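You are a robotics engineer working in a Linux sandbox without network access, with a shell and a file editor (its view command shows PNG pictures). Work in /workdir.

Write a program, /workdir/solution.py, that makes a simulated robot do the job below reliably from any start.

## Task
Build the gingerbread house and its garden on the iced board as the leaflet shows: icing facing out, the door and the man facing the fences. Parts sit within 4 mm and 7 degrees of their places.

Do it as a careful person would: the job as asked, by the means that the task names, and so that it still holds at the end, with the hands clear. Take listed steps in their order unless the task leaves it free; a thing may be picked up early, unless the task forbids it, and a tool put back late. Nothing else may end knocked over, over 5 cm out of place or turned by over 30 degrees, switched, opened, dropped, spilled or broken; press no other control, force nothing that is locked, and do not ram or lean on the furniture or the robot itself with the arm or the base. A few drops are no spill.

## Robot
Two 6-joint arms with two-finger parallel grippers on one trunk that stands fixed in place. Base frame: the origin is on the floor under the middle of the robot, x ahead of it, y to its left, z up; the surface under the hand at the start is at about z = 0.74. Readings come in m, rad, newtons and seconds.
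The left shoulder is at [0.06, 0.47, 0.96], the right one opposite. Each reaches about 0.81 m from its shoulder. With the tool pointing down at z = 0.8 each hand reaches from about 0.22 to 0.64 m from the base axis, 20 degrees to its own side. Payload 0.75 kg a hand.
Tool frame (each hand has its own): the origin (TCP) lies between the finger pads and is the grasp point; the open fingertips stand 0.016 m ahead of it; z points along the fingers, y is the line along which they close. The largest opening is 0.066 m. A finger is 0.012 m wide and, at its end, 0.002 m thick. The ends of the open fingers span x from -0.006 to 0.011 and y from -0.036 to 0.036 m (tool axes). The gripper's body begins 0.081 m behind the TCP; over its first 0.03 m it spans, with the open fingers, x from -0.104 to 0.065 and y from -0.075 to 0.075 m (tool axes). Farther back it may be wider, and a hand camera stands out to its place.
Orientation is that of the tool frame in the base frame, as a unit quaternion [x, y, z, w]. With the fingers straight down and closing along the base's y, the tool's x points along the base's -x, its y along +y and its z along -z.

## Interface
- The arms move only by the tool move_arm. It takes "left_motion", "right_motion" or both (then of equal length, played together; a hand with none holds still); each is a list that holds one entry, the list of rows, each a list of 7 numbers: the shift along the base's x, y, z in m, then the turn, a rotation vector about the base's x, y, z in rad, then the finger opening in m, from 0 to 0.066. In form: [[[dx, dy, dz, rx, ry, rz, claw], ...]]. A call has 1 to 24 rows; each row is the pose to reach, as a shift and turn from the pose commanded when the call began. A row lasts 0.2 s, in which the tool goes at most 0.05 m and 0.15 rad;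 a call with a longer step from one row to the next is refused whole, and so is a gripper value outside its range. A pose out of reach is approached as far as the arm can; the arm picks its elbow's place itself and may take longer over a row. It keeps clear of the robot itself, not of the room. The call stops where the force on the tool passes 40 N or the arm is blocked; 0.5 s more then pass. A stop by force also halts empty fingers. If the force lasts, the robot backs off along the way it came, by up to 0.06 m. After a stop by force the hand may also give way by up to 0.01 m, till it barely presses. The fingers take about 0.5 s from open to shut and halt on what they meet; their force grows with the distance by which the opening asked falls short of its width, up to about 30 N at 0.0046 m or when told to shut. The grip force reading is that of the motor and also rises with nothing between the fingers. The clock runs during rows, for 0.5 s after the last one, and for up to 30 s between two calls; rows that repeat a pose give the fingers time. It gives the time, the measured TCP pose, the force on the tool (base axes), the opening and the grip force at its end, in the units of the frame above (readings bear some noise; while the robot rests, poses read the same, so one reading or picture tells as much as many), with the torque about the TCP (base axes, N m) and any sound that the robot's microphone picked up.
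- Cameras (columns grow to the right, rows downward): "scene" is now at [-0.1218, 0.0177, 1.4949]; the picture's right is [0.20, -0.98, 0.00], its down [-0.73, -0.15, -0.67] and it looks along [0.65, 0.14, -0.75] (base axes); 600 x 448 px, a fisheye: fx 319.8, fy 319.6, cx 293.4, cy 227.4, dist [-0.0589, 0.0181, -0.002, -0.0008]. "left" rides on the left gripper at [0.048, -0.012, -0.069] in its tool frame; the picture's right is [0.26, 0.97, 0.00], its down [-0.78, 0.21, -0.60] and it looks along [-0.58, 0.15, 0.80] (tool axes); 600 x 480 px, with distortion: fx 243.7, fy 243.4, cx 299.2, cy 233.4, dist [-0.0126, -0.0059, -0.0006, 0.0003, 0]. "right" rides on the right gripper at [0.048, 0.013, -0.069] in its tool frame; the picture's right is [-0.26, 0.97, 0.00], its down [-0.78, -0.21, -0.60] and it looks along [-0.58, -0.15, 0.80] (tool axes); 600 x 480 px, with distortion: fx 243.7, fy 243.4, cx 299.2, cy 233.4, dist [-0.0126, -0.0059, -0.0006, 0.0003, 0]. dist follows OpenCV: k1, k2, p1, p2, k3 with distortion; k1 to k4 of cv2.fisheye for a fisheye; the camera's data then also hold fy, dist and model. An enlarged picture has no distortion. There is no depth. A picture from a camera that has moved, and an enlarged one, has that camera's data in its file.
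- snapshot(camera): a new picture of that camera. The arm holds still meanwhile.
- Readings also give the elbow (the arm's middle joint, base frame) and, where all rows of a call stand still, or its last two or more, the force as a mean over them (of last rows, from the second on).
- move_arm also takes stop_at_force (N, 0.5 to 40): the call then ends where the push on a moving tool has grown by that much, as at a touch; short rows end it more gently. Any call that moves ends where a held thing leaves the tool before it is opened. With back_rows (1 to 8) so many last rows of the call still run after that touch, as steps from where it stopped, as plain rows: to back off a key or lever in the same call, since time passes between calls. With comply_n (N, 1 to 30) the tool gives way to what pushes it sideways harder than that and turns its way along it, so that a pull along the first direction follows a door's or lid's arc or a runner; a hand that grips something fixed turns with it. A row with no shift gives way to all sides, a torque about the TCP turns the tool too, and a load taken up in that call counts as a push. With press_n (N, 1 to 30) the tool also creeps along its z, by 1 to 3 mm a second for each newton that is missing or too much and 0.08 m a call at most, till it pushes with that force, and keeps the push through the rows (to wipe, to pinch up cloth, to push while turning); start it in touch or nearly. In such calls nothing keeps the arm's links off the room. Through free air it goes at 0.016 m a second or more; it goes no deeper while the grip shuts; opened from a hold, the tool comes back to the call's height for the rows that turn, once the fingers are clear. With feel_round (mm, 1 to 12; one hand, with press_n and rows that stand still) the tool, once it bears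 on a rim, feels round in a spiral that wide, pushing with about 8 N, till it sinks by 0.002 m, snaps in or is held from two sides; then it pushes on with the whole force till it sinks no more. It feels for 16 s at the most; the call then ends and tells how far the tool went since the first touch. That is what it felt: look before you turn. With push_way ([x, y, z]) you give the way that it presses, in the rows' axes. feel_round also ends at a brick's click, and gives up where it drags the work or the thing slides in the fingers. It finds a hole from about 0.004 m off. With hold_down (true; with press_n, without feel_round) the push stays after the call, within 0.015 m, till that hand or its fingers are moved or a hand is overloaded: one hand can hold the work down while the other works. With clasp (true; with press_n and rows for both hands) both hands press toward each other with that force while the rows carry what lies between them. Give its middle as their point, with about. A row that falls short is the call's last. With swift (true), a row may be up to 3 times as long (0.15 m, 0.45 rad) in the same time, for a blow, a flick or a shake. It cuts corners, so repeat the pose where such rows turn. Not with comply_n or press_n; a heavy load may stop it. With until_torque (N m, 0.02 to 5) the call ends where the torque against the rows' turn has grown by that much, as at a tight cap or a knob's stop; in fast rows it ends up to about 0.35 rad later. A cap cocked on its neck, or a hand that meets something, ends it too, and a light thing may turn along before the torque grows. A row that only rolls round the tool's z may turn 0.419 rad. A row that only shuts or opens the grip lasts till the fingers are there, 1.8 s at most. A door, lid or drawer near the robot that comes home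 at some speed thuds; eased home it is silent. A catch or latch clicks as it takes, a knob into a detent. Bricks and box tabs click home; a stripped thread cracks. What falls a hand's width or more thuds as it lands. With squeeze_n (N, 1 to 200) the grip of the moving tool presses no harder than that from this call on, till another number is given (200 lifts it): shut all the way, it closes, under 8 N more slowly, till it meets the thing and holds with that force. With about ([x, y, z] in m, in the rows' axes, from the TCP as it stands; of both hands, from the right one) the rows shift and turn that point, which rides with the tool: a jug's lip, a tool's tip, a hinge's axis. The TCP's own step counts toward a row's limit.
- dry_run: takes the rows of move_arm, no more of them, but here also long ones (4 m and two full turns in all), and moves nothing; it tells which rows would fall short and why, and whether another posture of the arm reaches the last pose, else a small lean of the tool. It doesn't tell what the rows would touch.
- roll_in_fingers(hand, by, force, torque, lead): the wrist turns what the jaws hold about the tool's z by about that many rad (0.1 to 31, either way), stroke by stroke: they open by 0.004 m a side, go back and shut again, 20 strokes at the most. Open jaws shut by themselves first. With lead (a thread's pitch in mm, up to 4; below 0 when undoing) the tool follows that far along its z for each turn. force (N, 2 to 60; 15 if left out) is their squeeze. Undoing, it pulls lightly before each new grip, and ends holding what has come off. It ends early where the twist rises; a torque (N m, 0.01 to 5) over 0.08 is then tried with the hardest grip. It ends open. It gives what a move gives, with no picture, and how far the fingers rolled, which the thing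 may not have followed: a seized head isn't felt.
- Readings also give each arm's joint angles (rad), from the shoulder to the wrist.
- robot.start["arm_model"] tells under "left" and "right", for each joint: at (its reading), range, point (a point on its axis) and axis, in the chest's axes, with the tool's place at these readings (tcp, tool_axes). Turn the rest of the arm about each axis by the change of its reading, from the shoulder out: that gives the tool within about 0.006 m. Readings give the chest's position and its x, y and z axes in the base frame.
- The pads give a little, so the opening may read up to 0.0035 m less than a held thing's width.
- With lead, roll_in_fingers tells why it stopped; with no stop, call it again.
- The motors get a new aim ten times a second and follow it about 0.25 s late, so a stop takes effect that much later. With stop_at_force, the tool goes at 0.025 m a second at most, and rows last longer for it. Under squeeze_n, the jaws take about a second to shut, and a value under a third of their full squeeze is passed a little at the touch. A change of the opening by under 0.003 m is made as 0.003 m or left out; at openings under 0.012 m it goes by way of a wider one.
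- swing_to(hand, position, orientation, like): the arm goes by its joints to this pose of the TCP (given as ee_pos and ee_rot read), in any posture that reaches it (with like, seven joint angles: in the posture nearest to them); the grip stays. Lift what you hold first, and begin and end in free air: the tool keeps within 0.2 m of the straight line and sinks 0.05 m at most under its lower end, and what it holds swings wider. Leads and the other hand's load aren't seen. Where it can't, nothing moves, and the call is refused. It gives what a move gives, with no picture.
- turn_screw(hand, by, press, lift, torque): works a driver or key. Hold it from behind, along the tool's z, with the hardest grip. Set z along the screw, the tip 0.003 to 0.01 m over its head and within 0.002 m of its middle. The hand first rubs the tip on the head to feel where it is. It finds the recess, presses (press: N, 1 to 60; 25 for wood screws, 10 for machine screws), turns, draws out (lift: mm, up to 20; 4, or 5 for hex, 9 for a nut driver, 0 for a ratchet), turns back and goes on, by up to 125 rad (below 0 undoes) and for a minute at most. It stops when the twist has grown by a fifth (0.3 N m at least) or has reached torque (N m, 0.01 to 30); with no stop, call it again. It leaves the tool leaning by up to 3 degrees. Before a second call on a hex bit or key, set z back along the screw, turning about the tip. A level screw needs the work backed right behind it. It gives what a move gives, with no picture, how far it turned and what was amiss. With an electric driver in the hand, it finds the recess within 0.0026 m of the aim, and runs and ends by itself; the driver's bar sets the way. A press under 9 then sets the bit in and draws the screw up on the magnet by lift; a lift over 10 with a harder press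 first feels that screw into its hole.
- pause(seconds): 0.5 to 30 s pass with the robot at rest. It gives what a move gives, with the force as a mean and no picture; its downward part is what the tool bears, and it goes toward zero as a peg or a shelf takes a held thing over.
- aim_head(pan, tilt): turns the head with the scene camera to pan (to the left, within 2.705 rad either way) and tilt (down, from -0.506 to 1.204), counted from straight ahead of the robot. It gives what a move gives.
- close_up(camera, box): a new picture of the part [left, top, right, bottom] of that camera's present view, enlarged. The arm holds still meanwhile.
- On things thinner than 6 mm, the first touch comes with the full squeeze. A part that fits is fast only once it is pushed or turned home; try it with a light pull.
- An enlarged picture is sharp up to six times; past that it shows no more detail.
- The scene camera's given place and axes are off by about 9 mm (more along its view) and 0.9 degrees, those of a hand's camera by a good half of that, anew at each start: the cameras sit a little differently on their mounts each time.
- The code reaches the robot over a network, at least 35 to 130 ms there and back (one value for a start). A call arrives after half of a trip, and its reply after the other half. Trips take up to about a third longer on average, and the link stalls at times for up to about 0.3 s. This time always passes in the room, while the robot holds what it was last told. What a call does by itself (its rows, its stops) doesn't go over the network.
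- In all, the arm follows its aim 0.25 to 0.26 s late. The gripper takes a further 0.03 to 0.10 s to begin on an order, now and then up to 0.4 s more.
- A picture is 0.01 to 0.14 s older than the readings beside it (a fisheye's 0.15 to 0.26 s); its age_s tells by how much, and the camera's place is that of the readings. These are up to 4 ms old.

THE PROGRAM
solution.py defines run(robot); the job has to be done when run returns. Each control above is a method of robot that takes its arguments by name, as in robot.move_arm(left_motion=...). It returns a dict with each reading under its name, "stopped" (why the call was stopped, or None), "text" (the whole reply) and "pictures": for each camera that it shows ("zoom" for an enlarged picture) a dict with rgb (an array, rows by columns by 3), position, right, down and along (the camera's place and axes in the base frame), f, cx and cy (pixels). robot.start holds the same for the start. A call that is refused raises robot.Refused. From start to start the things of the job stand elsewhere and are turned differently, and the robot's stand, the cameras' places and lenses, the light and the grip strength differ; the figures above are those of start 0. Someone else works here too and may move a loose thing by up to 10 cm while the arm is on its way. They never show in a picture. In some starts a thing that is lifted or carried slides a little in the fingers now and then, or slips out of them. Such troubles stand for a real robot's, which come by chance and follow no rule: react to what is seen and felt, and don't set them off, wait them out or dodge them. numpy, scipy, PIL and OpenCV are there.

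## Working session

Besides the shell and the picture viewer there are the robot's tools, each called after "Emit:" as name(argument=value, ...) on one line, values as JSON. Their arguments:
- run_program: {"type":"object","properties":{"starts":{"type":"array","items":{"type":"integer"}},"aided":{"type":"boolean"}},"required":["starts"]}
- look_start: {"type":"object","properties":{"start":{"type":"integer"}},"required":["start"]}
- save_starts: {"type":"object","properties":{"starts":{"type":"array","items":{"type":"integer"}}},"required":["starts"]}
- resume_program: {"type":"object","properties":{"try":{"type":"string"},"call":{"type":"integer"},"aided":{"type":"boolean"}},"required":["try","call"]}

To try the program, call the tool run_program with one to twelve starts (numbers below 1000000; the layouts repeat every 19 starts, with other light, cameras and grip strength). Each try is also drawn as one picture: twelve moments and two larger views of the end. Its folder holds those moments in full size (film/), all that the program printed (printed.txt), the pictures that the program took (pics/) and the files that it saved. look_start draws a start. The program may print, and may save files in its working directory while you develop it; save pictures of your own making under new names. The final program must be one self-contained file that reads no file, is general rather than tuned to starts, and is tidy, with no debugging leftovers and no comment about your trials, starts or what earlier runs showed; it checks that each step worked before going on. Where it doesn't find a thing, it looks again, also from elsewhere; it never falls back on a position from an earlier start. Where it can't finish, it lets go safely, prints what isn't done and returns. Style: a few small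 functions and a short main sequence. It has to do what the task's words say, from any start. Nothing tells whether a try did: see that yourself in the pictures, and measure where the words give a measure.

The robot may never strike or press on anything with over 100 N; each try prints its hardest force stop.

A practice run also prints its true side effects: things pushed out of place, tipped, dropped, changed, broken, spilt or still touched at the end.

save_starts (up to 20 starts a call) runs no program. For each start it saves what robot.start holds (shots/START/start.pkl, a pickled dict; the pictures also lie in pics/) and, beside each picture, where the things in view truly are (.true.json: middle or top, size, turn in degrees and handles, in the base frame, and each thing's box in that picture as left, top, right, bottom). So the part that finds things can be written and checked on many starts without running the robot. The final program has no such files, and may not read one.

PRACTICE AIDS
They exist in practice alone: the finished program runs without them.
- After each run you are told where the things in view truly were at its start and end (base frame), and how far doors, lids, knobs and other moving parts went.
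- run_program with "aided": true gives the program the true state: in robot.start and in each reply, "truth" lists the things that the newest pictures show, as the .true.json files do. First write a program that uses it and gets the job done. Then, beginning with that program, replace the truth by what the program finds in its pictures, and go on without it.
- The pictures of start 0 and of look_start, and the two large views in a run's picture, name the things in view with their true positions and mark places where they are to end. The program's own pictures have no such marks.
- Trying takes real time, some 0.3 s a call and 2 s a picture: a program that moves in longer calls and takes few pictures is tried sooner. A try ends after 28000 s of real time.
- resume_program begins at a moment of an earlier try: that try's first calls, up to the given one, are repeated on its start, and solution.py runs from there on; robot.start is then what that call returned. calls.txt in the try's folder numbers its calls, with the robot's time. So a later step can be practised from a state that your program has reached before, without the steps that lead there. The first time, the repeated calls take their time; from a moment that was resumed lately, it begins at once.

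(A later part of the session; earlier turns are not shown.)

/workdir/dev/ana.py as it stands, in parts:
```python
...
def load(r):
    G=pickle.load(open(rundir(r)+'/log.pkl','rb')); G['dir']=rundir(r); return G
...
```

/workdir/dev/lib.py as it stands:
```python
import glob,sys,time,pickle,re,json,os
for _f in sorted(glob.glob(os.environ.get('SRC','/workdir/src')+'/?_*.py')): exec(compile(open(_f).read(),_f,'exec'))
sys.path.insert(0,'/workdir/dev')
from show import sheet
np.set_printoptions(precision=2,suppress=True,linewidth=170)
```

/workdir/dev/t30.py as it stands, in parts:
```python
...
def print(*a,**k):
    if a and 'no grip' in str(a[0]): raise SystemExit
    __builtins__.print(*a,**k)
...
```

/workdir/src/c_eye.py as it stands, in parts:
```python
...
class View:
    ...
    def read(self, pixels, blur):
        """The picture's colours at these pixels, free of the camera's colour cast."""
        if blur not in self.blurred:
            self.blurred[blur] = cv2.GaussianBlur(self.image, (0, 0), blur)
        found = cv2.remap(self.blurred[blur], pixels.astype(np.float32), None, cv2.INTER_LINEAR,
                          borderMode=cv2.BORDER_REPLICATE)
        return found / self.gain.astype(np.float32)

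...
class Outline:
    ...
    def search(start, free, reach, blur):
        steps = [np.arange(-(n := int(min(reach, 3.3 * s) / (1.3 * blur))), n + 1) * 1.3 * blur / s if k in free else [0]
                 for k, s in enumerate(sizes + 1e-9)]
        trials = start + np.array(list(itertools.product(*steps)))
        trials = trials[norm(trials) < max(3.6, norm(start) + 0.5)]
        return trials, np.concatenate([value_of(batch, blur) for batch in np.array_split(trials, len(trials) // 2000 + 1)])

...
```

Emit:
run_program(starts=[57,62,65,68,50,51,52,37,85,59,64,80], aided=true)

```text
start 57: the program ran to its end; ended at 1738 s after 965 calls; force stops 0; side effects: none; picture: runs/014_start57/film.png
truly, at the start (base frame, m): iced board middle [0.498, -0.078, 0.756], turned -90.0 degrees; gingerbread door gable middle [0.552, 0.199, 0.812], turned -85.0 degrees; gingerbread window gable middle [0.623, 0.206, 0.812], turned -85.0 degrees; gingerbread side wall middle [0.413, 0.187, 0.783], turned -85.0 degrees; gingerbread side wall middle [0.483, 0.193, 0.783], turned -85.0 degrees; gingerbread roof middle [0.405, 0.412, 0.754], turned -114.0 degrees; gingerbread roof middle [0.749, 0.36, 0.754], turned 51.0 degrees; biscuit tree middle [0.625, -0.343, 0.793], turned -98.0 degrees; biscuit tree middle [0.613, -0.426, 0.793], turned -98.0 degrees; gingerbread man middle [0.535, -0.372, 0.786], turned -98.0 degrees; wafer fence middle [0.457, -0.319, 0.772], turned -98.0 degrees; wafer fence middle [0.445, -0.402, 0.772], turned -98.0 degrees; red lollipop middle [0.799, -0.422, 0.748], turned 64.0 degrees; yellow lollipop middle [0.498, -0.486, 0.748], turned 122.0 degrees; candy stick middle [0.57, -0.519, 0.758], turned -94.0 degrees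; wall stand middle [0.518, 0.196, 0.751], turned -85.0 degrees
truly, at the end (base frame, m): iced board middle [0.498, -0.078, 0.756], turned -90.0 degrees; gingerbread door gable middle [0.486, -0.078, 0.814], turned -90.0 degrees; gingerbread window gable middle [0.579, -0.078, 0.814], turned 90.0 degrees; gingerbread side wall middle [0.533, -0.129, 0.785], turned 0.0 degrees; gingerbread side wall middle [0.533, -0.027, 0.785], turned -180.0 degrees; gingerbread roof middle [0.534, -0.033, 0.85], turned 90.0 degrees; gingerbread roof middle [0.533, -0.122, 0.85], turned -90.0 degrees; biscuit tree middle [0.558, 0.037, 0.795], turned -90.0 degrees; biscuit tree middle [0.558, -0.192, 0.795], turned -90.0 degrees; gingerbread man middle [0.44, -0.077, 0.788], turned -91.0 degrees; wafer fence middle [0.403, -0.028, 0.774], turned -90.0 degrees; wafer fence middle [0.404, -0.127, 0.775], turned 90.0 degrees; red lollipop middle [0.458, 0.035, 0.791], turned -150.0 degrees; yellow lollipop middle [0.458, -0.19, 0.791], turned -180.0 degrees; candy stick middle [0.535, -0.078, 0.881], turned -90.0 degrees
[773] the yellow lollipop isn't where it should be
[965] All parts are in their places.
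calls 965 sim 1732 s real 6696 s cpu 294 s

start 62: the program ran to its end; ended at 1331 s after 788 calls; force stops 0; side effects: none; picture: runs/014_start62/film.png
truly, at the start (base frame, m): iced board middle [0.462, 0.028, 0.756], turned -90.0 degrees; gingerbread door gable middle [0.518, 0.263, 0.812], turned -94.0 degrees; gingerbread window gable middle [0.589, 0.258, 0.812], turned -94.0 degrees; gingerbread side wall middle [0.379, 0.273, 0.783], turned -94.0 degrees; gingerbread side wall middle [0.449, 0.268, 0.783], turned -94.0 degrees; gingerbread roof middle [0.369, 0.502, 0.754], turned 1.0 degrees; gingerbread roof middle [0.604, 0.493, 0.754], turned 166.0 degrees; biscuit tree middle [0.577, -0.227, 0.793], turned -93.0 degrees; biscuit tree middle [0.572, -0.311, 0.793], turned -93.0 degrees; gingerbread man middle [0.49, -0.265, 0.786], turned -93.0 degrees; wafer fence middle [0.407, -0.218, 0.772], turned -93.0 degrees; wafer fence middle [0.403, -0.302, 0.772], turned -93.0 degrees; red lollipop middle [0.337, -0.035, 0.748], turned 141.0 degrees; yellow lollipop middle [0.353, -0.364, 0.757], turned 51.0 degrees; candy stick middle [0.348, -0.414, 0.758], turned -59.0 degrees; trimmings stand middle [0.49, -0.265, 0.754], turned -93.0 degrees
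truly, at the end (base frame, m): iced board middle [0.463, 0.028, 0.756], turned -90.0 degrees; gingerbread door gable middle [0.451, 0.028, 0.814], turned -90.0 degrees; gingerbread window gable middle [0.544, 0.028, 0.814], turned 90.0 degrees; gingerbread side wall middle [0.498, -0.022, 0.785], turned 0.0 degrees; gingerbread side wall middle [0.498, 0.079, 0.785], turned 180.0 degrees; gingerbread roof middle [0.498, 0.073, 0.85], turned 90.0 degrees; gingerbread roof middle [0.498, -0.017, 0.85], turned 90.0 degrees; biscuit tree middle [0.522, 0.143, 0.795], turned -91.0 degrees; biscuit tree middle [0.523, -0.087, 0.795], turned -91.0 degrees; gingerbread man middle [0.405, 0.028, 0.788], turned -90.0 degrees; wafer fence middle [0.368, 0.079, 0.774], turned -90.0 degrees; wafer fence middle [0.369, -0.021, 0.774], turned 90.0 degrees; red lollipop middle [0.423, 0.14, 0.791], turned 77.0 degrees; yellow lollipop middle [0.424, -0.084, 0.791], turned -170.0 degrees; candy stick middle [0.499, 0.028, 0.881], turned -90.0 degrees; candy rest middle [0.348, -0.414, 0.748], turned -59.0 degrees
[405] the roof goes askew
[788] All parts are in their places.
calls 788 sim 1326 s real 5219 s cpu 240 s

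start 65: the program ran to its end; ended at 1885 s after 900 calls; force stops 0; side effects: none; picture: runs/014_start65/film.png
truly, at the start (base frame, m): iced board middle [0.392, 0.028, 0.756], turned -90.0 degrees; gingerbread door gable middle [0.453, 0.266, 0.812], turned -95.0 degrees; gingerbread window gable middle [0.524, 0.259, 0.812], turned -95.0 degrees; gingerbread side wall middle [0.315, 0.279, 0.783], turned -95.0 degrees; gingerbread side wall middle [0.384, 0.272, 0.783], turned -95.0 degrees; gingerbread roof middle [0.338, 0.443, 0.754], turned -121.0 degrees; gingerbread roof middle [0.5, 0.518, 0.754], turned 13.0 degrees; biscuit tree middle [0.485, -0.212, 0.793], turned -84.0 degrees; biscuit tree middle [0.493, -0.296, 0.793], turned -84.0 degrees; gingerbread man middle [0.404, -0.262, 0.786], turned -84.0 degrees; wafer fence middle [0.315, -0.229, 0.772], turned -84.0 degrees; wafer fence middle [0.324, -0.313, 0.772], turned -84.0 degrees; red lollipop middle [0.525, -0.063, 0.752], turned 28.0 degrees; yellow lollipop middle [0.211, -0.173, 0.748], turned -180.0 degrees; candy stick middle [0.43, -0.418, 0.758], turned -128.0 degrees; wall stand middle [0.419, 0.269, 0.751], turned -95.0 degrees
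truly, at the end (base frame, m): iced board middle [0.392, 0.028, 0.756], turned -90.0 degrees; gingerbread door gable middle [0.38, 0.029, 0.814], turned -90.0 degrees; gingerbread window gable middle [0.473, 0.028, 0.814], turned 90.0 degrees; gingerbread side wall middle [0.426, -0.022, 0.785], turned 0.0 degrees; gingerbread side wall middle [0.426, 0.079, 0.785], turned 180.0 degrees; gingerbread roof middle [0.427, -0.016, 0.85], turned -90.0 degrees; gingerbread roof middle [0.427, 0.073, 0.85], turned 90.0 degrees; biscuit tree middle [0.452, 0.143, 0.795], turned -90.0 degrees; biscuit tree middle [0.451, -0.087, 0.795], turned -90.0 degrees; gingerbread man middle [0.404, -0.262, 0.786], turned -84.0 degrees; wafer fence middle [0.315, -0.229, 0.772], turned -84.0 degrees; wafer fence middle [0.324, -0.313, 0.772], turned -84.0 degrees; red lollipop middle [0.351, 0.139, 0.791], turned 151.0 degrees; candy stick middle [0.427, 0.029, 0.881], turned 90.0 degrees; candy rest middle [0.43, -0.418, 0.748], turned -128.0 degrees
[321] can't find the yellow lollipop
[540] the roof goes askew
[562] the roof goes askew
[582] the left arm can't reach
[732] no grip gets the window gable to its place
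[896] row 1 steps farther than a row can; nothing moved
[898] row 1 steps farther than a row can; nothing moved
[899] row 1 steps farther than a row can; nothing moved
[900] row 1 steps farther than a row can; nothing moved
[900] Not done: yellow lollipop, man, fence, fence
too many troubles
calls 900 sim 1885 s real 6414 s cpu 318 s

start 68: the program ran to its end; ended at 1626 s after 864 calls; force stops 0; side effects: none; picture: runs/014_start68/film.png
truly, at the start (base frame, m): iced board middle [0.462, 0.028, 0.756], turned -90.0 degrees; gingerbread door gable middle [0.511, 0.292, 0.812], turned -85.0 degrees; gingerbread window gable middle [0.582, 0.298, 0.812], turned -85.0 degrees; gingerbread side wall middle [0.373, 0.279, 0.783], turned -85.0 degrees; gingerbread side wall middle [0.442, 0.285, 0.783], turned -85.0 degrees; gingerbread roof middle [0.382, 0.547, 0.754], turned -52.0 degrees; gingerbread roof middle [0.616, 0.484, 0.754], turned 158.0 degrees; biscuit tree middle [0.566, -0.201, 0.793], turned -84.0 degrees; biscuit tree middle [0.575, -0.285, 0.793], turned -84.0 degrees; gingerbread man middle [0.486, -0.252, 0.786], turned -84.0 degrees; wafer fence middle [0.397, -0.219, 0.772], turned -84.0 degrees; wafer fence middle [0.406, -0.303, 0.772], turned -84.0 degrees; red lollipop middle [0.666, -0.092, 0.748], turned -7.0 degrees; yellow lollipop middle [0.638, -0.365, 0.752], turned 140.0 degrees; candy stick middle [0.366, -0.396, 0.758], turned -100.0 degrees; wall stand middle [0.477, 0.289, 0.751], turned -85.0 degrees
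truly, at the end (base frame, m): iced board middle [0.462, 0.028, 0.756], turned -90.0 degrees; gingerbread door gable middle [0.45, 0.029, 0.814], turned -90.0 degrees; gingerbread window gable middle [0.544, 0.028, 0.814], turned 90.0 degrees; gingerbread side wall middle [0.499, -0.021, 0.785], turned 0.0 degrees; gingerbread side wall middle [0.499, 0.079, 0.785], turned 180.0 degrees; gingerbread roof middle [0.498, 0.073, 0.85], turned -90.0 degrees; gingerbread roof middle [0.498, -0.016, 0.85], turned -90.0 degrees; biscuit tree middle [0.523, 0.143, 0.795], turned -91.0 degrees; biscuit tree middle [0.522, -0.087, 0.795], turned -90.0 degrees; gingerbread man middle [0.404, 0.029, 0.788], turned -90.0 degrees; wafer fence middle [0.369, 0.078, 0.774], turned 90.0 degrees; wafer fence middle [0.369, -0.021, 0.775], turned 90.0 degrees; red lollipop middle [0.421, 0.14, 0.791], turned 138.0 degrees; yellow lollipop middle [0.422, -0.083, 0.791], turned -161.0 degrees; candy stick middle [0.5, 0.029, 0.881], turned -90.0 degrees; candy rest middle [0.366, -0.397, 0.748], turned -99.0 degrees
[410] the roof goes askew
[429] the roof goes askew
[864] All parts are in their places.
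calls 864 sim 1620 s real 6007 s cpu 281 s

start 50: the program ran to its end; ended at 1271 s after 746 calls; force stops 0; side effects: none; picture: runs/014_start50/film.png
truly, at the start (base frame, m): iced board middle [0.392, -0.113, 0.756], turned -90.0 degrees; gingerbread door gable middle [0.448, 0.139, 0.812], turned -88.0 degrees; gingerbread window gable middle [0.518, 0.142, 0.812], turned -88.0 degrees; gingerbread side wall middle [0.309, 0.133, 0.783], turned -88.0 degrees; gingerbread side wall middle [0.379, 0.136, 0.783], turned -88.0 degrees; gingerbread roof middle [0.353, 0.386, 0.754], turned -47.0 degrees; gingerbread roof middle [0.599, 0.341, 0.754], turned -126.0 degrees; biscuit tree middle [0.482, -0.343, 0.793], turned -90.0 degrees; biscuit tree middle [0.482, -0.427, 0.793], turned -90.0 degrees; gingerbread man middle [0.397, -0.385, 0.786], turned -90.0 degrees; wafer fence middle [0.312, -0.343, 0.772], turned -90.0 degrees; wafer fence middle [0.312, -0.427, 0.772], turned -90.0 degrees; red lollipop middle [0.518, -0.166, 0.748], turned -175.0 degrees; yellow lollipop middle [0.519, -0.367, 0.753], turned -137.0 degrees; candy stick middle [0.426, -0.572, 0.758], turned -116.0 degrees; wall stand middle [0.414, 0.138, 0.751], turned -88.0 degrees
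truly, at the end (base frame, m): iced board middle [0.392, -0.113, 0.756], turned -90.0 degrees; gingerbread door gable middle [0.38, -0.113, 0.814], turned -90.0 degrees; gingerbread window gable middle [0.474, -0.113, 0.814], turned 90.0 degrees; gingerbread side wall middle [0.428, -0.164, 0.785], turned 0.0 degrees; gingerbread side wall middle [0.427, -0.062, 0.785], turned -180.0 degrees; gingerbread roof middle [0.427, -0.068, 0.85], turned -90.0 degrees; gingerbread roof middle [0.428, -0.157, 0.85], turned 90.0 degrees; biscuit tree middle [0.451, 0.002, 0.795], turned -90.0 degrees; biscuit tree middle [0.452, -0.228, 0.795], turned -90.0 degrees; gingerbread man middle [0.334, -0.113, 0.788], turned -90.0 degrees; wafer fence middle [0.299, -0.063, 0.774], turned -91.0 degrees; wafer fence middle [0.298, -0.163, 0.774], turned 90.0 degrees; red lollipop middle [0.351, -0.002, 0.791], turned -62.0 degrees; yellow lollipop middle [0.352, -0.224, 0.791], turned -45.0 degrees; candy stick middle [0.427, -0.113, 0.881], turned 90.0 degrees; candy rest middle [0.426, -0.573, 0.748], turned -116.0 degrees
[164] the left arm stopped: stopped in row 7 (left hand): the held thing left the tool; the commanded pose is now the measured one
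[746] All parts are in their places.
calls 746 sim 1265 s real 5069 s cpu 253 s

start 51: the program ran to its end; ended at 1741 s after 897 calls; force stops 0; side effects: gb lolly1 broken; gb lolly1 is still touched; picture: runs/014_start51/film.png
truly, at the start (base frame, m): iced board middle [0.427, -0.007, 0.756], turned -90.0 degrees; gingerbread door gable middle [0.47, 0.229, 0.812], turned -91.0 degrees; gingerbread window gable middle [0.541, 0.228, 0.812], turned -91.0 degrees; gingerbread side wall middle [0.331, 0.232, 0.783], turned -91.0 degrees; gingerbread side wall middle [0.401, 0.231, 0.783], turned -91.0 degrees; gingerbread roof middle [0.347, 0.391, 0.754], turned -90.0 degrees; gingerbread roof middle [0.565, 0.474, 0.754], turned 73.0 degrees; biscuit tree middle [0.556, -0.258, 0.793], turned -98.0 degrees; biscuit tree middle [0.545, -0.341, 0.793], turned -98.0 degrees; gingerbread man middle [0.466, -0.289, 0.786], turned -98.0 degrees; wafer fence middle [0.387, -0.236, 0.772], turned -98.0 degrees; wafer fence middle [0.376, -0.319, 0.772], turned -98.0 degrees; red lollipop middle [0.592, -0.409, 0.748], turned 136.0 degrees; yellow lollipop middle [0.595, -0.189, 0.753], turned 145.0 degrees; candy stick middle [0.34, -0.431, 0.758], turned -115.0 degrees; wall stand middle [0.436, 0.23, 0.751], turned -91.0 degrees
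truly, at the end (base frame, m): iced board middle [0.427, -0.007, 0.756], turned -90.0 degrees; gingerbread door gable middle [0.416, -0.007, 0.814], turned -90.0 degrees; gingerbread window gable middle [0.508, -0.007, 0.814], turned 90.0 degrees; gingerbread side wall middle [0.463, -0.057, 0.785], turned 1.0 degrees; gingerbread side wall middle [0.463, 0.044, 0.785], turned 180.0 degrees; gingerbread roof middle [0.463, -0.052, 0.85], turned -90.0 degrees; gingerbread roof middle [0.463, 0.038, 0.85], turned -90.0 degrees; biscuit tree middle [0.487, 0.108, 0.795], turned -91.0 degrees; biscuit tree middle [0.488, -0.121, 0.795], turned -90.0 degrees; gingerbread man middle [0.466, -0.289, 0.786], turned -97.0 degrees; wafer fence middle [0.388, -0.236, 0.772], turned -97.0 degrees; wafer fence middle [0.377, -0.319, 0.772], turned -98.0 degrees; red lollipop middle [0.386, 0.106, 0.791], turned 28.0 degrees; yellow lollipop middle [0.415, 0.059, 0.928], turned -161.0 degrees; candy stick middle [0.463, -0.007, 0.881], turned 90.0 degrees; wall stand middle [0.436, 0.23, 0.751], turned -91.0 degrees
[366] the side wall isn't where it should be
[442] the roof isn't where it should be
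[513] the roof goes askew
[569] the roof goes askew
[588] something holds the left hand back
[610] the roof goes askew
[745] the tree doesn't go in
[814] the fingers missed the red lollipop
[830] the fingers missed the red lollipop
[897] the fingers missed the yellow lollipop
too many troubles
calls 897 sim 1741 s real 6587 s cpu 333 s

start 52: the program ran to its end; ended at 1142 s after 448 calls; force stops 0; side effects: none; picture: runs/014_start52/film.png
truly, at the start (base frame, m): iced board middle [0.462, -0.113, 0.756], turned -90.0 degrees; gingerbread door gable middle [0.515, 0.167, 0.812], turned -80.0 degrees; gingerbread window gable middle [0.585, 0.179, 0.812], turned -80.0 degrees; gingerbread side wall middle [0.378, 0.144, 0.783], turned -80.0 degrees; gingerbread side wall middle [0.447, 0.155, 0.783], turned -80.0 degrees; gingerbread roof middle [0.346, 0.371, 0.754], turned -93.0 degrees; gingerbread roof middle [0.681, 0.364, 0.754], turned -134.0 degrees; biscuit tree middle [0.552, -0.343, 0.793], turned -90.0 degrees; biscuit tree middle [0.552, -0.427, 0.793], turned -90.0 degrees; gingerbread man middle [0.467, -0.385, 0.786], turned -90.0 degrees; wafer fence middle [0.382, -0.343, 0.772], turned -90.0 degrees; wafer fence middle [0.382, -0.427, 0.772], turned -90.0 degrees; red lollipop middle [0.771, -0.345, 0.748], turned 71.0 degrees; yellow lollipop middle [0.646, -0.66, 0.748], turned 21.0 degrees; candy stick middle [0.432, -0.526, 0.758], turned -86.0 degrees; wall stand middle [0.481, 0.161, 0.751], turned -80.0 degrees
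truly, at the end (base frame, m): iced board middle [0.462, -0.113, 0.756], turned -90.0 degrees; gingerbread door gable middle [0.598, 0.094, 0.76], turned -110.0 degrees; gingerbread window gable middle [0.544, -0.114, 0.814], turned 90.0 degrees; gingerbread side wall middle [0.378, 0.144, 0.783], turned -80.0 degrees; gingerbread side wall middle [0.447, 0.155, 0.783], turned -80.0 degrees; gingerbread roof middle [0.346, 0.371, 0.754], turned -93.0 degrees; gingerbread roof middle [0.681, 0.364, 0.754], turned -134.0 degrees; biscuit tree middle [0.552, -0.343, 0.793], turned -90.0 degrees; biscuit tree middle [0.552, -0.427, 0.793], turned -90.0 degrees; gingerbread man middle [0.467, -0.385, 0.786], turned -90.0 degrees; wafer fence middle [0.382, -0.343, 0.772], turned -90.0 degrees; wafer fence middle [0.382, -0.427, 0.772], turned -90.0 degrees; yellow lollipop middle [0.646, -0.66, 0.748], turned 21.0 degrees; candy stick middle [0.432, -0.526, 0.758], turned -86.0 degrees; wall stand middle [0.481, 0.161, 0.751], turned -80.0 degrees; leaflet middle [0.785, -0.11, 0.873], turned -88.0 degrees
[327] can't find the red lollipop
[404] the left arm stopped: stopped in row 6 (left hand): the held thing left the tool; the commanded pose is now the measured one
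[416] no grip gets the door gable to its place
[421] no grip gets the door gable to its place
[425] no grip gets the door gable to its place
[430] no grip gets the door gable to its place
[434] no grip gets the door gable to its place
[439] no grip gets the door gable to its place
[443] no grip gets the door gable to its place
[448] no grip gets the door gable to its place
too many troubles
calls 448 sim 1142 s real 3471 s cpu 265 s

start 37: the program ran to its end; ended at 2770 s after 1283 calls; force stops 0; side effects: none; picture: runs/014_start37/film.png
truly, at the start (base frame, m): iced board middle [0.392, 0.028, 0.756], turned -90.0 degrees; gingerbread door gable middle [0.455, 0.287, 0.812], turned -89.0 degrees; gingerbread window gable middle [0.526, 0.289, 0.812], turned -89.0 degrees; gingerbread side wall middle [0.316, 0.284, 0.783], turned -89.0 degrees; gingerbread side wall middle [0.386, 0.286, 0.783], turned -89.0 degrees; gingerbread roof middle [0.307, 0.508, 0.754], turned 115.0 degrees; gingerbread roof middle [0.555, 0.554, 0.754], turned 172.0 degrees; biscuit tree middle [0.484, -0.204, 0.793], turned -88.0 degrees; biscuit tree middle [0.487, -0.288, 0.793], turned -88.0 degrees; gingerbread man middle [0.4, -0.248, 0.786], turned -88.0 degrees; wafer fence middle [0.314, -0.209, 0.772], turned -88.0 degrees; wafer fence middle [0.317, -0.293, 0.772], turned -88.0 degrees; red lollipop middle [0.285, -0.368, 0.748], turned 127.0 degrees; yellow lollipop middle [0.62, -0.427, 0.748], turned 81.0 degrees; candy stick middle [0.552, -0.375, 0.758], turned -82.0 degrees; wall stand middle [0.421, 0.286, 0.751], turned -89.0 degrees
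truly, at the end (base frame, m): iced board middle [0.392, 0.028, 0.756], turned -90.0 degrees; gingerbread door gable middle [0.38, 0.028, 0.814], turned -90.0 degrees; gingerbread window gable middle [0.473, 0.028, 0.814], turned 90.0 degrees; gingerbread side wall middle [0.428, -0.022, 0.785], turned 0.0 degrees; gingerbread side wall middle [0.427, 0.079, 0.785], turned -180.0 degrees; gingerbread roof middle [0.428, -0.017, 0.85], turned -90.0 degrees; gingerbread roof middle [0.427, 0.073, 0.85], turned -90.0 degrees; biscuit tree middle [0.451, 0.143, 0.795], turned -90.0 degrees; biscuit tree middle [0.452, -0.087, 0.795], turned -90.0 degrees; gingerbread man middle [0.4, -0.248, 0.786], turned -88.0 degrees; wafer fence middle [0.314, -0.209, 0.772], turned -88.0 degrees; wafer fence middle [0.317, -0.293, 0.772], turned -88.0 degrees; red lollipop middle [0.351, 0.141, 0.791], turned 72.0 degrees; yellow lollipop middle [0.62, -0.427, 0.748], turned 81.0 degrees; candy stick middle [0.428, 0.028, 0.881], turned -90.0 degrees; candy rest middle [0.551, -0.375, 0.748], turned -82.0 degrees
[636] the tree isn't where it should be
[726] the fingers missed the yellow lollipop
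[751] the fingers missed the yellow lollipop
[941] can't find the yellow lollipop
[964] the fingers missed the yellow lollipop
[993] the yellow lollipop isn't where it should be
[1167] can't find the yellow lollipop
[1216] the fingers missed the yellow lollipop
[1232] the fingers missed the yellow lollipop
[1283] the fingers missed the yellow lollipop
too many troubles
calls 1283 sim 2770 s real 8673 s cpu 482 s

start 85: the program ran to its end; ended at 1366 s after 814 calls; force stops 0; side effects: none; picture: runs/014_start85/film.png
truly, at the start (base frame, m): iced board middle [0.533, -0.042, 0.756], turned -90.0 degrees; gingerbread door gable middle [0.579, 0.214, 0.812], turned -100.0 degrees; gingerbread window gable middle [0.649, 0.202, 0.812], turned -100.0 degrees; gingerbread side wall middle [0.442, 0.238, 0.783], turned -100.0 degrees; gingerbread side wall middle [0.511, 0.226, 0.783], turned -100.0 degrees; gingerbread roof middle [0.418, 0.406, 0.754], turned -31.0 degrees; gingerbread roof middle [0.771, 0.365, 0.754], turned -11.0 degrees; biscuit tree middle [0.651, -0.302, 0.793], turned -101.0 degrees; biscuit tree middle [0.635, -0.385, 0.793], turned -101.0 degrees; gingerbread man middle [0.559, -0.328, 0.786], turned -101.0 degrees; wafer fence middle [0.484, -0.27, 0.772], turned -101.0 degrees; wafer fence middle [0.468, -0.353, 0.772], turned -101.0 degrees; red lollipop middle [0.436, -0.396, 0.754], turned 41.0 degrees; yellow lollipop middle [0.483, -0.219, 0.748], turned -86.0 degrees; candy stick middle [0.42, -0.474, 0.758], turned -56.0 degrees; trimmings stand middle [0.559, -0.328, 0.754], turned -101.0 degrees
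truly, at the end (base frame, m): iced board middle [0.533, -0.042, 0.756], turned -90.0 degrees; gingerbread door gable middle [0.521, -0.043, 0.814], turned -90.0 degrees; gingerbread window gable middle [0.615, -0.043, 0.814], turned 90.0 degrees; gingerbread side wall middle [0.568, -0.092, 0.785], turned 0.0 degrees; gingerbread side wall middle [0.568, 0.008, 0.785], turned -180.0 degrees; gingerbread roof middle [0.568, 0.002, 0.85], turned 90.0 degrees; gingerbread roof middle [0.569, -0.087, 0.85], turned -90.0 degrees; biscuit tree middle [0.593, 0.072, 0.795], turned -91.0 degrees; biscuit tree middle [0.594, -0.157, 0.795], turned -90.0 degrees; gingerbread man middle [0.475, -0.042, 0.788], turned -90.0 degrees; wafer fence middle [0.44, 0.008, 0.774], turned -90.0 degrees; wafer fence middle [0.439, -0.092, 0.774], turned 89.0 degrees; red lollipop middle [0.493, 0.07, 0.791], turned -106.0 degrees; yellow lollipop middle [0.495, -0.154, 0.791], turned 119.0 degrees; candy stick middle [0.568, -0.043, 0.881], turned -90.0 degrees; candy rest middle [0.42, -0.474, 0.748], turned -55.0 degrees
[814] All parts are in their places.
calls 814 sim 1361 s real 5498 s cpu 241 s

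start 59: the program ran to its end; ended at 1218 s after 724 calls; force stops 0; side effects: none; picture: runs/014_start59/film.png
truly, at the start (base frame, m): iced board middle [0.427, -0.148, 0.756], turned -90.0 degrees; gingerbread door gable middle [0.486, 0.11, 0.812], turned -92.0 degrees; gingerbread window gable middle [0.557, 0.108, 0.812], turned -92.0 degrees; gingerbread side wall middle [0.347, 0.114, 0.783], turned -92.0 degrees; gingerbread side wall middle [0.417, 0.112, 0.783], turned -92.0 degrees; gingerbread roof middle [0.352, 0.342, 0.754], turned -90.0 degrees; gingerbread roof middle [0.715, 0.247, 0.754], turned 126.0 degrees; biscuit tree middle [0.517, -0.378, 0.793], turned -90.0 degrees; biscuit tree middle [0.517, -0.462, 0.793], turned -90.0 degrees; gingerbread man middle [0.432, -0.42, 0.786], turned -90.0 degrees; wafer fence middle [0.347, -0.378, 0.772], turned -90.0 degrees; wafer fence middle [0.347, -0.462, 0.772], turned -90.0 degrees; red lollipop middle [0.313, -0.67, 0.748], turned 20.0 degrees; yellow lollipop middle [0.575, -0.637, 0.748], turned -22.0 degrees; candy stick middle [0.366, -0.591, 0.758], turned -91.0 degrees; wall stand middle [0.452, 0.111, 0.751], turned -92.0 degrees
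truly, at the end (base frame, m): iced board middle [0.427, -0.148, 0.756], turned -90.0 degrees; gingerbread door gable middle [0.415, -0.148, 0.814], turned -90.0 degrees; gingerbread window gable middle [0.508, -0.148, 0.814], turned 90.0 degrees; gingerbread side wall middle [0.462, -0.199, 0.785], turned 0.0 degrees; gingerbread side wall middle [0.461, -0.098, 0.785], turned -180.0 degrees; gingerbread roof middle [0.462, -0.103, 0.85], turned 90.0 degrees; gingerbread roof middle [0.462, -0.193, 0.85], turned 90.0 degrees; biscuit tree middle [0.487, -0.034, 0.795], turned -90.0 degrees; biscuit tree middle [0.488, -0.263, 0.795], turned -90.0 degrees; gingerbread man middle [0.369, -0.148, 0.788], turned -90.0 degrees; wafer fence middle [0.333, -0.099, 0.774], turned -90.0 degrees; wafer fence middle [0.333, -0.199, 0.775], turned 89.0 degrees; red lollipop middle [0.389, -0.036, 0.791], turned -125.0 degrees; yellow lollipop middle [0.387, -0.259, 0.791], turned -75.0 degrees; candy stick middle [0.462, -0.148, 0.881], turned -90.0 degrees; candy rest middle [0.367, -0.589, 0.748], turned -91.0 degrees
[116] the window gable goes askew
[724] All parts are in their places.
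calls 724 sim 1214 s real 4740 s cpu 219 s

start 64: the program ran to its end; ended at 549 s after 280 calls; force stops 0; side effects: none; picture: runs/014_start64/film.png
truly, at the start (base frame, m): iced board middle [0.498, -0.007, 0.756], turned -90.0 degrees; gingerbread door gable middle [0.537, 0.243, 0.812], turned -90.0 degrees; gingerbread window gable middle [0.608, 0.243, 0.812], turned -90.0 degrees; gingerbread side wall middle [0.398, 0.243, 0.783], turned -90.0 degrees; gingerbread side wall middle [0.468, 0.243, 0.783], turned -90.0 degrees; gingerbread roof middle [0.426, 0.435, 0.754], turned -95.0 degrees; gingerbread roof middle [0.756, 0.421, 0.754], turned 176.0 degrees; biscuit tree middle [0.637, -0.257, 0.793], turned -88.0 degrees; biscuit tree middle [0.64, -0.341, 0.793], turned -88.0 degrees; gingerbread man middle [0.553, -0.303, 0.786], turned -88.0 degrees; wafer fence middle [0.467, -0.265, 0.772], turned -88.0 degrees; wafer fence middle [0.47, -0.349, 0.772], turned -88.0 degrees; red lollipop middle [0.349, -0.207, 0.748], turned 16.0 degrees; yellow lollipop middle [0.497, -0.449, 0.759], turned 125.0 degrees; candy stick middle [0.564, -0.447, 0.758], turned -103.0 degrees; wall stand middle [0.503, 0.243, 0.751], turned -90.0 degrees
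truly, at the end (base frame, m): iced board middle [0.498, -0.007, 0.756], turned -90.0 degrees; gingerbread door gable middle [0.486, -0.007, 0.814], turned -90.0 degrees; gingerbread window gable middle [0.579, -0.007, 0.814], turned 90.0 degrees; gingerbread side wall middle [0.398, 0.243, 0.783], turned -90.0 degrees; gingerbread side wall middle [0.534, 0.041, 0.785], turned 180.0 degrees; gingerbread roof middle [0.426, 0.435, 0.754], turned -95.0 degrees; gingerbread roof middle [0.756, 0.421, 0.754], turned 176.0 degrees; biscuit tree middle [0.637, -0.257, 0.793], turned -88.0 degrees; biscuit tree middle [0.64, -0.341, 0.793], turned -88.0 degrees; gingerbread man middle [0.553, -0.303, 0.786], turned -88.0 degrees; wafer fence middle [0.467, -0.265, 0.772], turned -88.0 degrees; wafer fence middle [0.47, -0.349, 0.772], turned -88.0 degrees; red lollipop middle [0.349, -0.207, 0.748], turned 16.0 degrees; yellow lollipop middle [0.497, -0.449, 0.759], turned 125.0 degrees; candy stick middle [0.564, -0.447, 0.758], turned -103.0 degrees
[215] no grip gets the side wall to its place
[223] no grip gets the side wall to its place
[223] no grip gets the side wall to its place
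[225] no grip gets the side wall to its place
[264] no grip gets the side wall to its place
[272] no grip gets the side wall to its place
[272] no grip gets the side wall to its place
[274] no grip gets the side wall to its place
[278] no grip gets the side wall to its place
[280] no grip gets the side wall to its place
too many troubles
calls 280 sim 527 s real 2016 s cpu 160 s

start 80: the program ran to its end; ended at 1361 s after 818 calls; force stops 0; side effects: gb lolly1 broken; picture: runs/014_start80/film.png
truly, at the start (base frame, m): iced board middle [0.462, 0.028, 0.756], turned -90.0 degrees; gingerbread door gable middle [0.509, 0.264, 0.812], turned -94.0 degrees; gingerbread window gable middle [0.58, 0.258, 0.812], turned -94.0 degrees; gingerbread side wall middle [0.371, 0.274, 0.783], turned -94.0 degrees; gingerbread side wall middle [0.44, 0.269, 0.783], turned -94.0 degrees; gingerbread roof middle [0.362, 0.487, 0.754], turned 167.0 degrees; gingerbread roof middle [0.676, 0.441, 0.754], turned -155.0 degrees; biscuit tree middle [0.592, -0.244, 0.793], turned -103.0 degrees; biscuit tree middle [0.572, -0.326, 0.793], turned -103.0 degrees; gingerbread man middle [0.499, -0.265, 0.786], turned -103.0 degrees; wafer fence middle [0.426, -0.205, 0.772], turned -103.0 degrees; wafer fence middle [0.407, -0.287, 0.772], turned -103.0 degrees; red lollipop middle [0.391, -0.165, 0.758], turned 115.0 degrees; yellow lollipop middle [0.367, -0.274, 0.772], turned 169.0 degrees; candy stick middle [0.459, -0.423, 0.758], turned -90.0 degrees; wall stand middle [0.475, 0.266, 0.751], turned -94.0 degrees
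truly, at the end (base frame, m): iced board middle [0.462, 0.029, 0.756], turned -90.0 degrees; gingerbread door gable middle [0.451, 0.028, 0.814], turned -90.0 degrees; gingerbread window gable middle [0.544, 0.029, 0.814], turned 90.0 degrees; gingerbread side wall middle [0.498, -0.022, 0.785], turned 0.0 degrees; gingerbread side wall middle [0.499, 0.079, 0.785], turned -180.0 degrees; gingerbread roof middle [0.498, 0.073, 0.85], turned 90.0 degrees; gingerbread roof middle [0.497, -0.016, 0.85], turned 90.0 degrees; biscuit tree middle [0.523, 0.143, 0.795], turned -91.0 degrees; biscuit tree middle [0.523, -0.086, 0.795], turned -90.0 degrees; gingerbread man middle [0.405, 0.029, 0.788], turned -90.0 degrees; wafer fence middle [0.368, 0.078, 0.774], turned -90.0 degrees; wafer fence middle [0.369, -0.022, 0.775], turned 90.0 degrees; red lollipop middle [0.422, 0.141, 0.791], turned -136.0 degrees; yellow lollipop middle [0.423, -0.083, 0.791], turned 101.0 degrees; candy stick middle [0.5, 0.029, 0.881], turned -90.0 degrees
[614] the yellow lollipop isn't where it should be
[624] the yellow lollipop isn't where it should be
[673] the yellow lollipop isn't where it should be
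[818] All parts are in their places.
calls 818 sim 1356 s real 5303 s cpu 243 s
```

```bash
cd /workdir; for s in 80 51; do echo == $s; timeout 100 python dev/ana.py 14:$s ls | grep '#' | tr '\n' ' ' | sed 's/.*\(#[0-9]* pick_up [a-z]* candy\)/\1/' | cut -c1-1500; echo; done; timeout 100 python dev/ana.py 14:80 tr2 600 720 | cut -c1-150
```

```text
== 80
#381 pick_up right candy stick #391 hand_over right candy stick #408 hand_over left candy stick #423 hand_over right candy stick #439 put_down left candy stick #472 pick_up right tree #482 hand_over right tree #500 put_down left tree #522 pick_up right tree #536 put_down right tree #557 pick_up right red lollipop #572 put_down right red lollipop #593 pick_up right yellow lollipop #606 hand_over right yellow lollipop #614 !! the yellow lollipop isn't where it should be #616 hand_over right yellow lollipop #624 !! the yellow lollipop isn't where it should be #627 hand_over right yellow lollipop #642 put_down left yellow lollipop #673 !! the yellow lollipop isn't where it should be #692 pick_up right man #702 put_down right man #724 pick_up right fence #737 put_down right fence #763 pick_up right fence #776 put_down right fence #818 !! All parts are in their places. 

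== 51
#649 pick_up right candy stick #659 put_down right candy stick #694 pick_up right tree #704 hand_over right tree #720 put_down left tree #745 !! the tree doesn't go in #748 put_down left tree #769 pick_up right tree #782 put_down right tree #803 pick_up right red lollipop #814 !! the fingers missed the red lollipop #821 pick_up right red lollipop #830 !! the fingers missed the red lollipop #837 pick_up right red lollipop #847 put_down right red lollipop #871 pick_up right yellow lollipop #885 hand_over right yellow lollipop #897 !! the fingers missed the yellow lollipop 

561:n600 r ye+0.9/189 e(-0.7 0.0 0.0) y173/169 t139/139
562:n605 s ye*+0.9/148 e(-0.7 0.2 -0.3) y173/170 t139/139
563:n606 r ye*NO0.4/139 e(-0.7 0.2 -0.3) y173/170 t139/139
#606 hand_over right yellow lollipop
564:n608 s ye*NO0.4/148 e(-0.2 -0.2 0.0) y17/21 t80/80
565:n609 r ye*+0.6/132 e(-0.8 0.6 -0.5) y20/21 t81/80
567:n611 l fi_0.3/27 ye*+0.6/83 e(-1.1 1.3 -0.0) y20/20 t81/80
569:n613 l fi+0.7/30 ye*NO0.5/72 e(-0.8 1.6 0.0) y20/20 t81/80
571:n614 s fi+0.9/40 ye*NO0.5/162 e(-0.9 1.2 -0.1) y21/20 t81/80
#614 !! the yellow lollipop isn't where it should be
#616 hand_over right yellow lollipop
572:n618 s ye*NO0.4/155 e(-0.5 0.3 -0.8) y17/17 t80/78
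573:n619 r ye*+0.5/141 e(-0.5 0.4 0.2) y17/17 t80/78
575:n621 l fi+0.8/37 ye*+0.5/85 e(-0.6 0.8 -0.1) y17/17 t80/78
577:n623 l fi_0.4/40 ye*NO0.5/76 e(-0.5 0.8 -0.7) y17/17 t80/78
579:n624 s fi+0.8/40 ye*NO0.4/160 e(-0.5 0.8 -0.7) y17/17 t80/78
#624 !! the yellow lollipop isn't where it should be
#627 hand_over right yellow lollipop
580:n629 s ye*NO0.4/154 e(-1.2 0.2 -0.2) y18/18 t80/79
581:n630 r ye*+0.5/140 e(-1.2 0.4 -0.2) y18/18 t80/79
583:n632 l fi+0.8/32 ye*+0.6/83 e(-0.8 1.0 -0.1) y18/18 t80/79
585:n634 l fi+0.7/39 ye*+0.5/78 e(-0.5 1.3 -0.2) y18/18 t80/79
586:n641 s ye*+0.7/139 e(-1.6 -0.1 1.1) y15/17 t79/79
587:n642 l ye*NO0.5/68 e(-1.6 -0.1 1.1) y15/17 t79/79
#642 put_down left yellow lollipop
589:n645 s ic+0.8/191 ye*_0.0/0 e(0.9 0.5 0.6) y105/107 t0/1
591:n646 l ic+0.8/123 ye*_0.5/48 e(0.6 0.3 0.6) y105/107 t0/1
592:n649 s ye*+1.0/42 e(0.0 1.5 -1.9) y130/133 t70/71
593:n650 l ye*+0.6/45 e(0.6 1.4 -2.5) y131/133 t71/71
595:n653 s ic+0.8/173 ye*_0.0/0 e(0.4 -0.5 0.1) y106/107 t1/1
597:n654 l ic+0.8/141 ye*+0.6/61 e(-0.4 -0.8 -0.7) y105/107 t1/1
599:n657 r ic+0.6/394 ye*+0.9/143 e(-0.6 -0.8 0.4) y105/107 t0/1
601:n658 s ic+0.8/129 ye*_0.0/0 e(-0.6 -0.8 0.4) y105/107 t0/1
603:n659 l ic+0.7/148 ye*_0.5/50 e(-0.6 -0.7 0.3) y105/107 t0/1
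605:n662 r ic+0.6/324 ye*+1.0/121 e(-1.0 0.7 0.4) y105/101 t0/1
607:n663 s ic+0.8/105 ye*_0.0/0 e(-1.0 0.7 0.4) y105/101 t0/1
609:n664 l ic+0.6/181 ye*+0.6/49 e(-1.0 0.5 0.5) y105/101 t0/1
611:n666 r ic+0.6/330 ye*+0.9/112 e(-0.0 -0.7 0.3) y105/101 t0/1
613:n667 s ic+0.8/97 ye*_0.0/0 e(-0.0 -0.6 0.3) y105/101 t0/1
615:n668 l ic+0.6/182 ye*+0.6/44 e(0.0 -0.7 0.4) y105/101 t0/1
617:n672 l ic+0.8/176 yeNO0.4/75 e(-0.6 -0.2 -0.7) y105/101 t0/0
619:n673 s ic+0.8/117 ye_0.0/0 e(-0.6 -0.2 -0.7) y105/101 t0/0
#673 !! the yellow lollipop isn't where it should be
620:n679 s ic+0.9/402 e(0.0 -0.0 -0.7) y-90/-90 t0/0
621:n680 s ye+0.7/154 e(-0.5 0.5 -0.7) y105/101 t0/0
622:n681 s ic+0.9/400 e(0.0 -0.0 -0.7) y-90/-90 t0/0
623:n682 s si_0.0/0 e(-0.3 0.7 -1.2) y0/0 t0/0
624:n683 s si_0.0/0 e(-1.7 0.8 -0.9) y180/-180 t0/0
625:n684 s do+0.9/407 e(0.2 0.7 -1.2) y-90/-90 t0/0
626:n685 s wi_0.9/16 e(-0.7 0.2 -1.1) y91/90 t0/0
627:n686 s tr+0.8/346 e(-0.6 1.4 0.1) y-90/-91 t0/0
628:n687 s tr+0.8/358 e(-0.5 0.3 -0.1) y-90/-90 t0/0
629:n688 s ca+1.0/248 e(-0.9 0.1 0.3) y-3/-90 t91/90
630:n689 s ro+0.8/450 e(-0.9 0.4 -1.1) y90/90 t45/45
631:n690 s ro+0.8/450 e(-0.9 0.6 -1.4) y90/90 t45/45
632:n691 s re+0.9/152 e(-0.4 0.5 -0.5) y30/-136 t0/0
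633:n692 s ye+0.6/154 e(-0.5 0.6 -0.7) y105/101 t1/0
#692 pick_up right man
635:n694 r tr+0.9/450 ma+0.9/318 e(0.9 -0.4 -0.9) y-103/-103 t0/0
637:n696 r tr+0.9/450 ma+0.9/304 e(1.0 -0.5 -0.8) y-103/-103 t0/0
638:n701 s ma*_0.0/8 e(0.9 -0.1 -1.1) y-103/-103 t0/2
639:n702 r ma*+0.9/326 e(1.0 -0.4 -1.0) y-103/-103 t2/2
#702 put_down right man
641:n706 s ic+0.9/121 ma*_0.0/0 e(0.2 -0.9 -0.1) y-90/-90 t0/1
643:n707 r ic+0.9/215 ma*+0.7/297 e(-0.0 -0.5 -0.2) y-90/-90 t0/1
645:n710 l ic+0.7/373 ma*+0.9/112 e(-0.3 -0.3 -0.4) y-90/-90 t1/1
647:n711 s ic+0.8/96 ma*_0.0/0 e(-0.4 -0.3 -0.4) y-90/-90 t1/1
649:n712 r ic+0.8/331 ma*+0.7/317 e(-0.4 -0.4 -0.6) y-90/-90 t1/1
651:n714 l ic+0.7/362 ma*+0.9/95 e(0.0 0.3 0.1) y-90/-90 t0/0
653:n715 s ic+0.9/107 ma*_0.0/0 e(0.0 0.3 0.1) y-90/-90 t0/0
655:n716 r ic+0.8/388 ma*+0.7/297 e(0.0 0.4 0.1) y-90/-90 t0/0
657:n718 l ic+0.7/364 ma*+0.8/91 e(-0.1 0.2 -0.8) y-90/-90 t0/0
659:n719 s ic+0.8/113 ma*_0.0/0 e(-0.1 0.2 -0.8) y-90/-90 t0/1
661:n720 r ic+0.8/400 ma*+0.7/269 e(-0.1 0.2 -0.7) y-90/-90 t0/1
```

```bash
cd /workdir && cat > dev/t39.py <<'E'
# grips: gap and force after each closing, with the pinch chosen
import sys
__name__='x'; exec(open('/workdir/dev/ana.py').read())
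pat=sys.argv[1]
for R in sys.argv[2:]:
    G=load(R); notes=G['notes']; out=[]
    for n,name,kw,o in G['calls']:
        if name=='move_arm' and 'squeeze_n' in kw and 'refused' not in o:
            side='left' if 'left_motion' in kw else 'right'
            if kw[side+'_motion'][0][0][6]==0:
                note=[t for k,t in notes if k<n and not t.startswith('!!')][-1]
                if re.search(pat,note): out.append('%d %s %s gap %.1f F %.1f'%(n,note.split()[0][:4]+' '+note.split()[2][:3],side[0],o[side+'_finger_gap']*1000,o[side+'_gripper_force']))
    print(R,' | '.join(out))
E
timeout 300 python dev/t39.py lolli 14:80 14:51 14:37 14:57 14:62 14:68 14:50 14:85 14:59 13:61 12:34 12:36 12:39 12:41 12:44 12:45 11:31 11:32 11:33; timeout 100 python dev/ana.py 14:80 see 3 0.7 564 565 569 583 585 587
```

```text
14:80 568 pick red r gap 22.1 F 5.2 | 602 pick yel r gap 3.2 F 7.2 | 636 hand yel l gap 21.8 F 3.1
14:51 814 pick red r gap 0.0 F 16.7 | 830 pick red r gap 0.3 F 0.0 | 843 pick red r gap 23.4 F 5.6 | 881 pick yel r gap 3.3 F 7.0 | 897 hand yel l gap 18.5 F 4.8
14:37 651 pick red r gap 22.4 F 3.2 | 667 hand red l gap 3.6 F 7.2 | 686 hand red r gap 19.8 F 7.9 | 726 pick yel r gap 0.0 F 18.9 | 751 pick yel r gap 0.5 F 0.1 | 964 pick yel r gap 0.5 F 0.1 | 1216 pick yel r gap 0.0 F 25.6 | 1232 pick yel r gap 0.0 F 26.0 | 1283 pick yel r gap 0.0 F 20.1
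14:57 702 pick red r gap 22.3 F 3.9 | 744 pick yel r gap 22.9 F 4.1 | 798 pick yel r gap 22.3 F 5.2
14:62 589 pick red l gap 22.9 F 5.0 | 623 pick yel r gap 22.1 F 5.9
14:68 657 pick red r gap 23.5 F 4.8 | 695 pick yel r gap 22.1 F 5.8
14:50 538 pick red r gap 24.0 F 3.9 | 580 pick yel r gap 22.0 F 5.7
14:85 607 pick red r gap 21.8 F 5.3 | 645 pick yel r gap 22.2 F 4.8
14:59 519 pick red r gap 24.0 F 5.2 | 558 pick yel r gap 22.3 F 3.5
13:61 79 pick red r gap 22.5 F 4.4 | 114 pick yel r gap 3.9 F 6.7 | 128 hand yel l gap 22.5 F 3.3
12:34 468 pick red r gap 22.0 F 4.4 | 517 pick yel r gap 23.9 F 3.3
12:36 626 pick red r gap 23.4 F 10.0
12:39 526 pick red r gap 22.0 F 5.5 | 570 pick yel r gap 22.0 F 6.3
12:41 551 pick red r gap 24.2 F 4.6
12:44 575 pick red r gap 22.6 F 4.9 | 620 pick yel r gap 22.6 F 4.0
12:45 597 pick red r gap 21.8 F 10.5 | 638 pick yel r gap 23.4 F 4.6
11:31 58 pick red r gap 4.2 F 5.2 | 76 hand red l gap 21.9 F 4.2 | 109 pick yel r gap 22.2 F 3.9
11:32 
11:33 93 pick yel r gap 22.1 F 5.1
```

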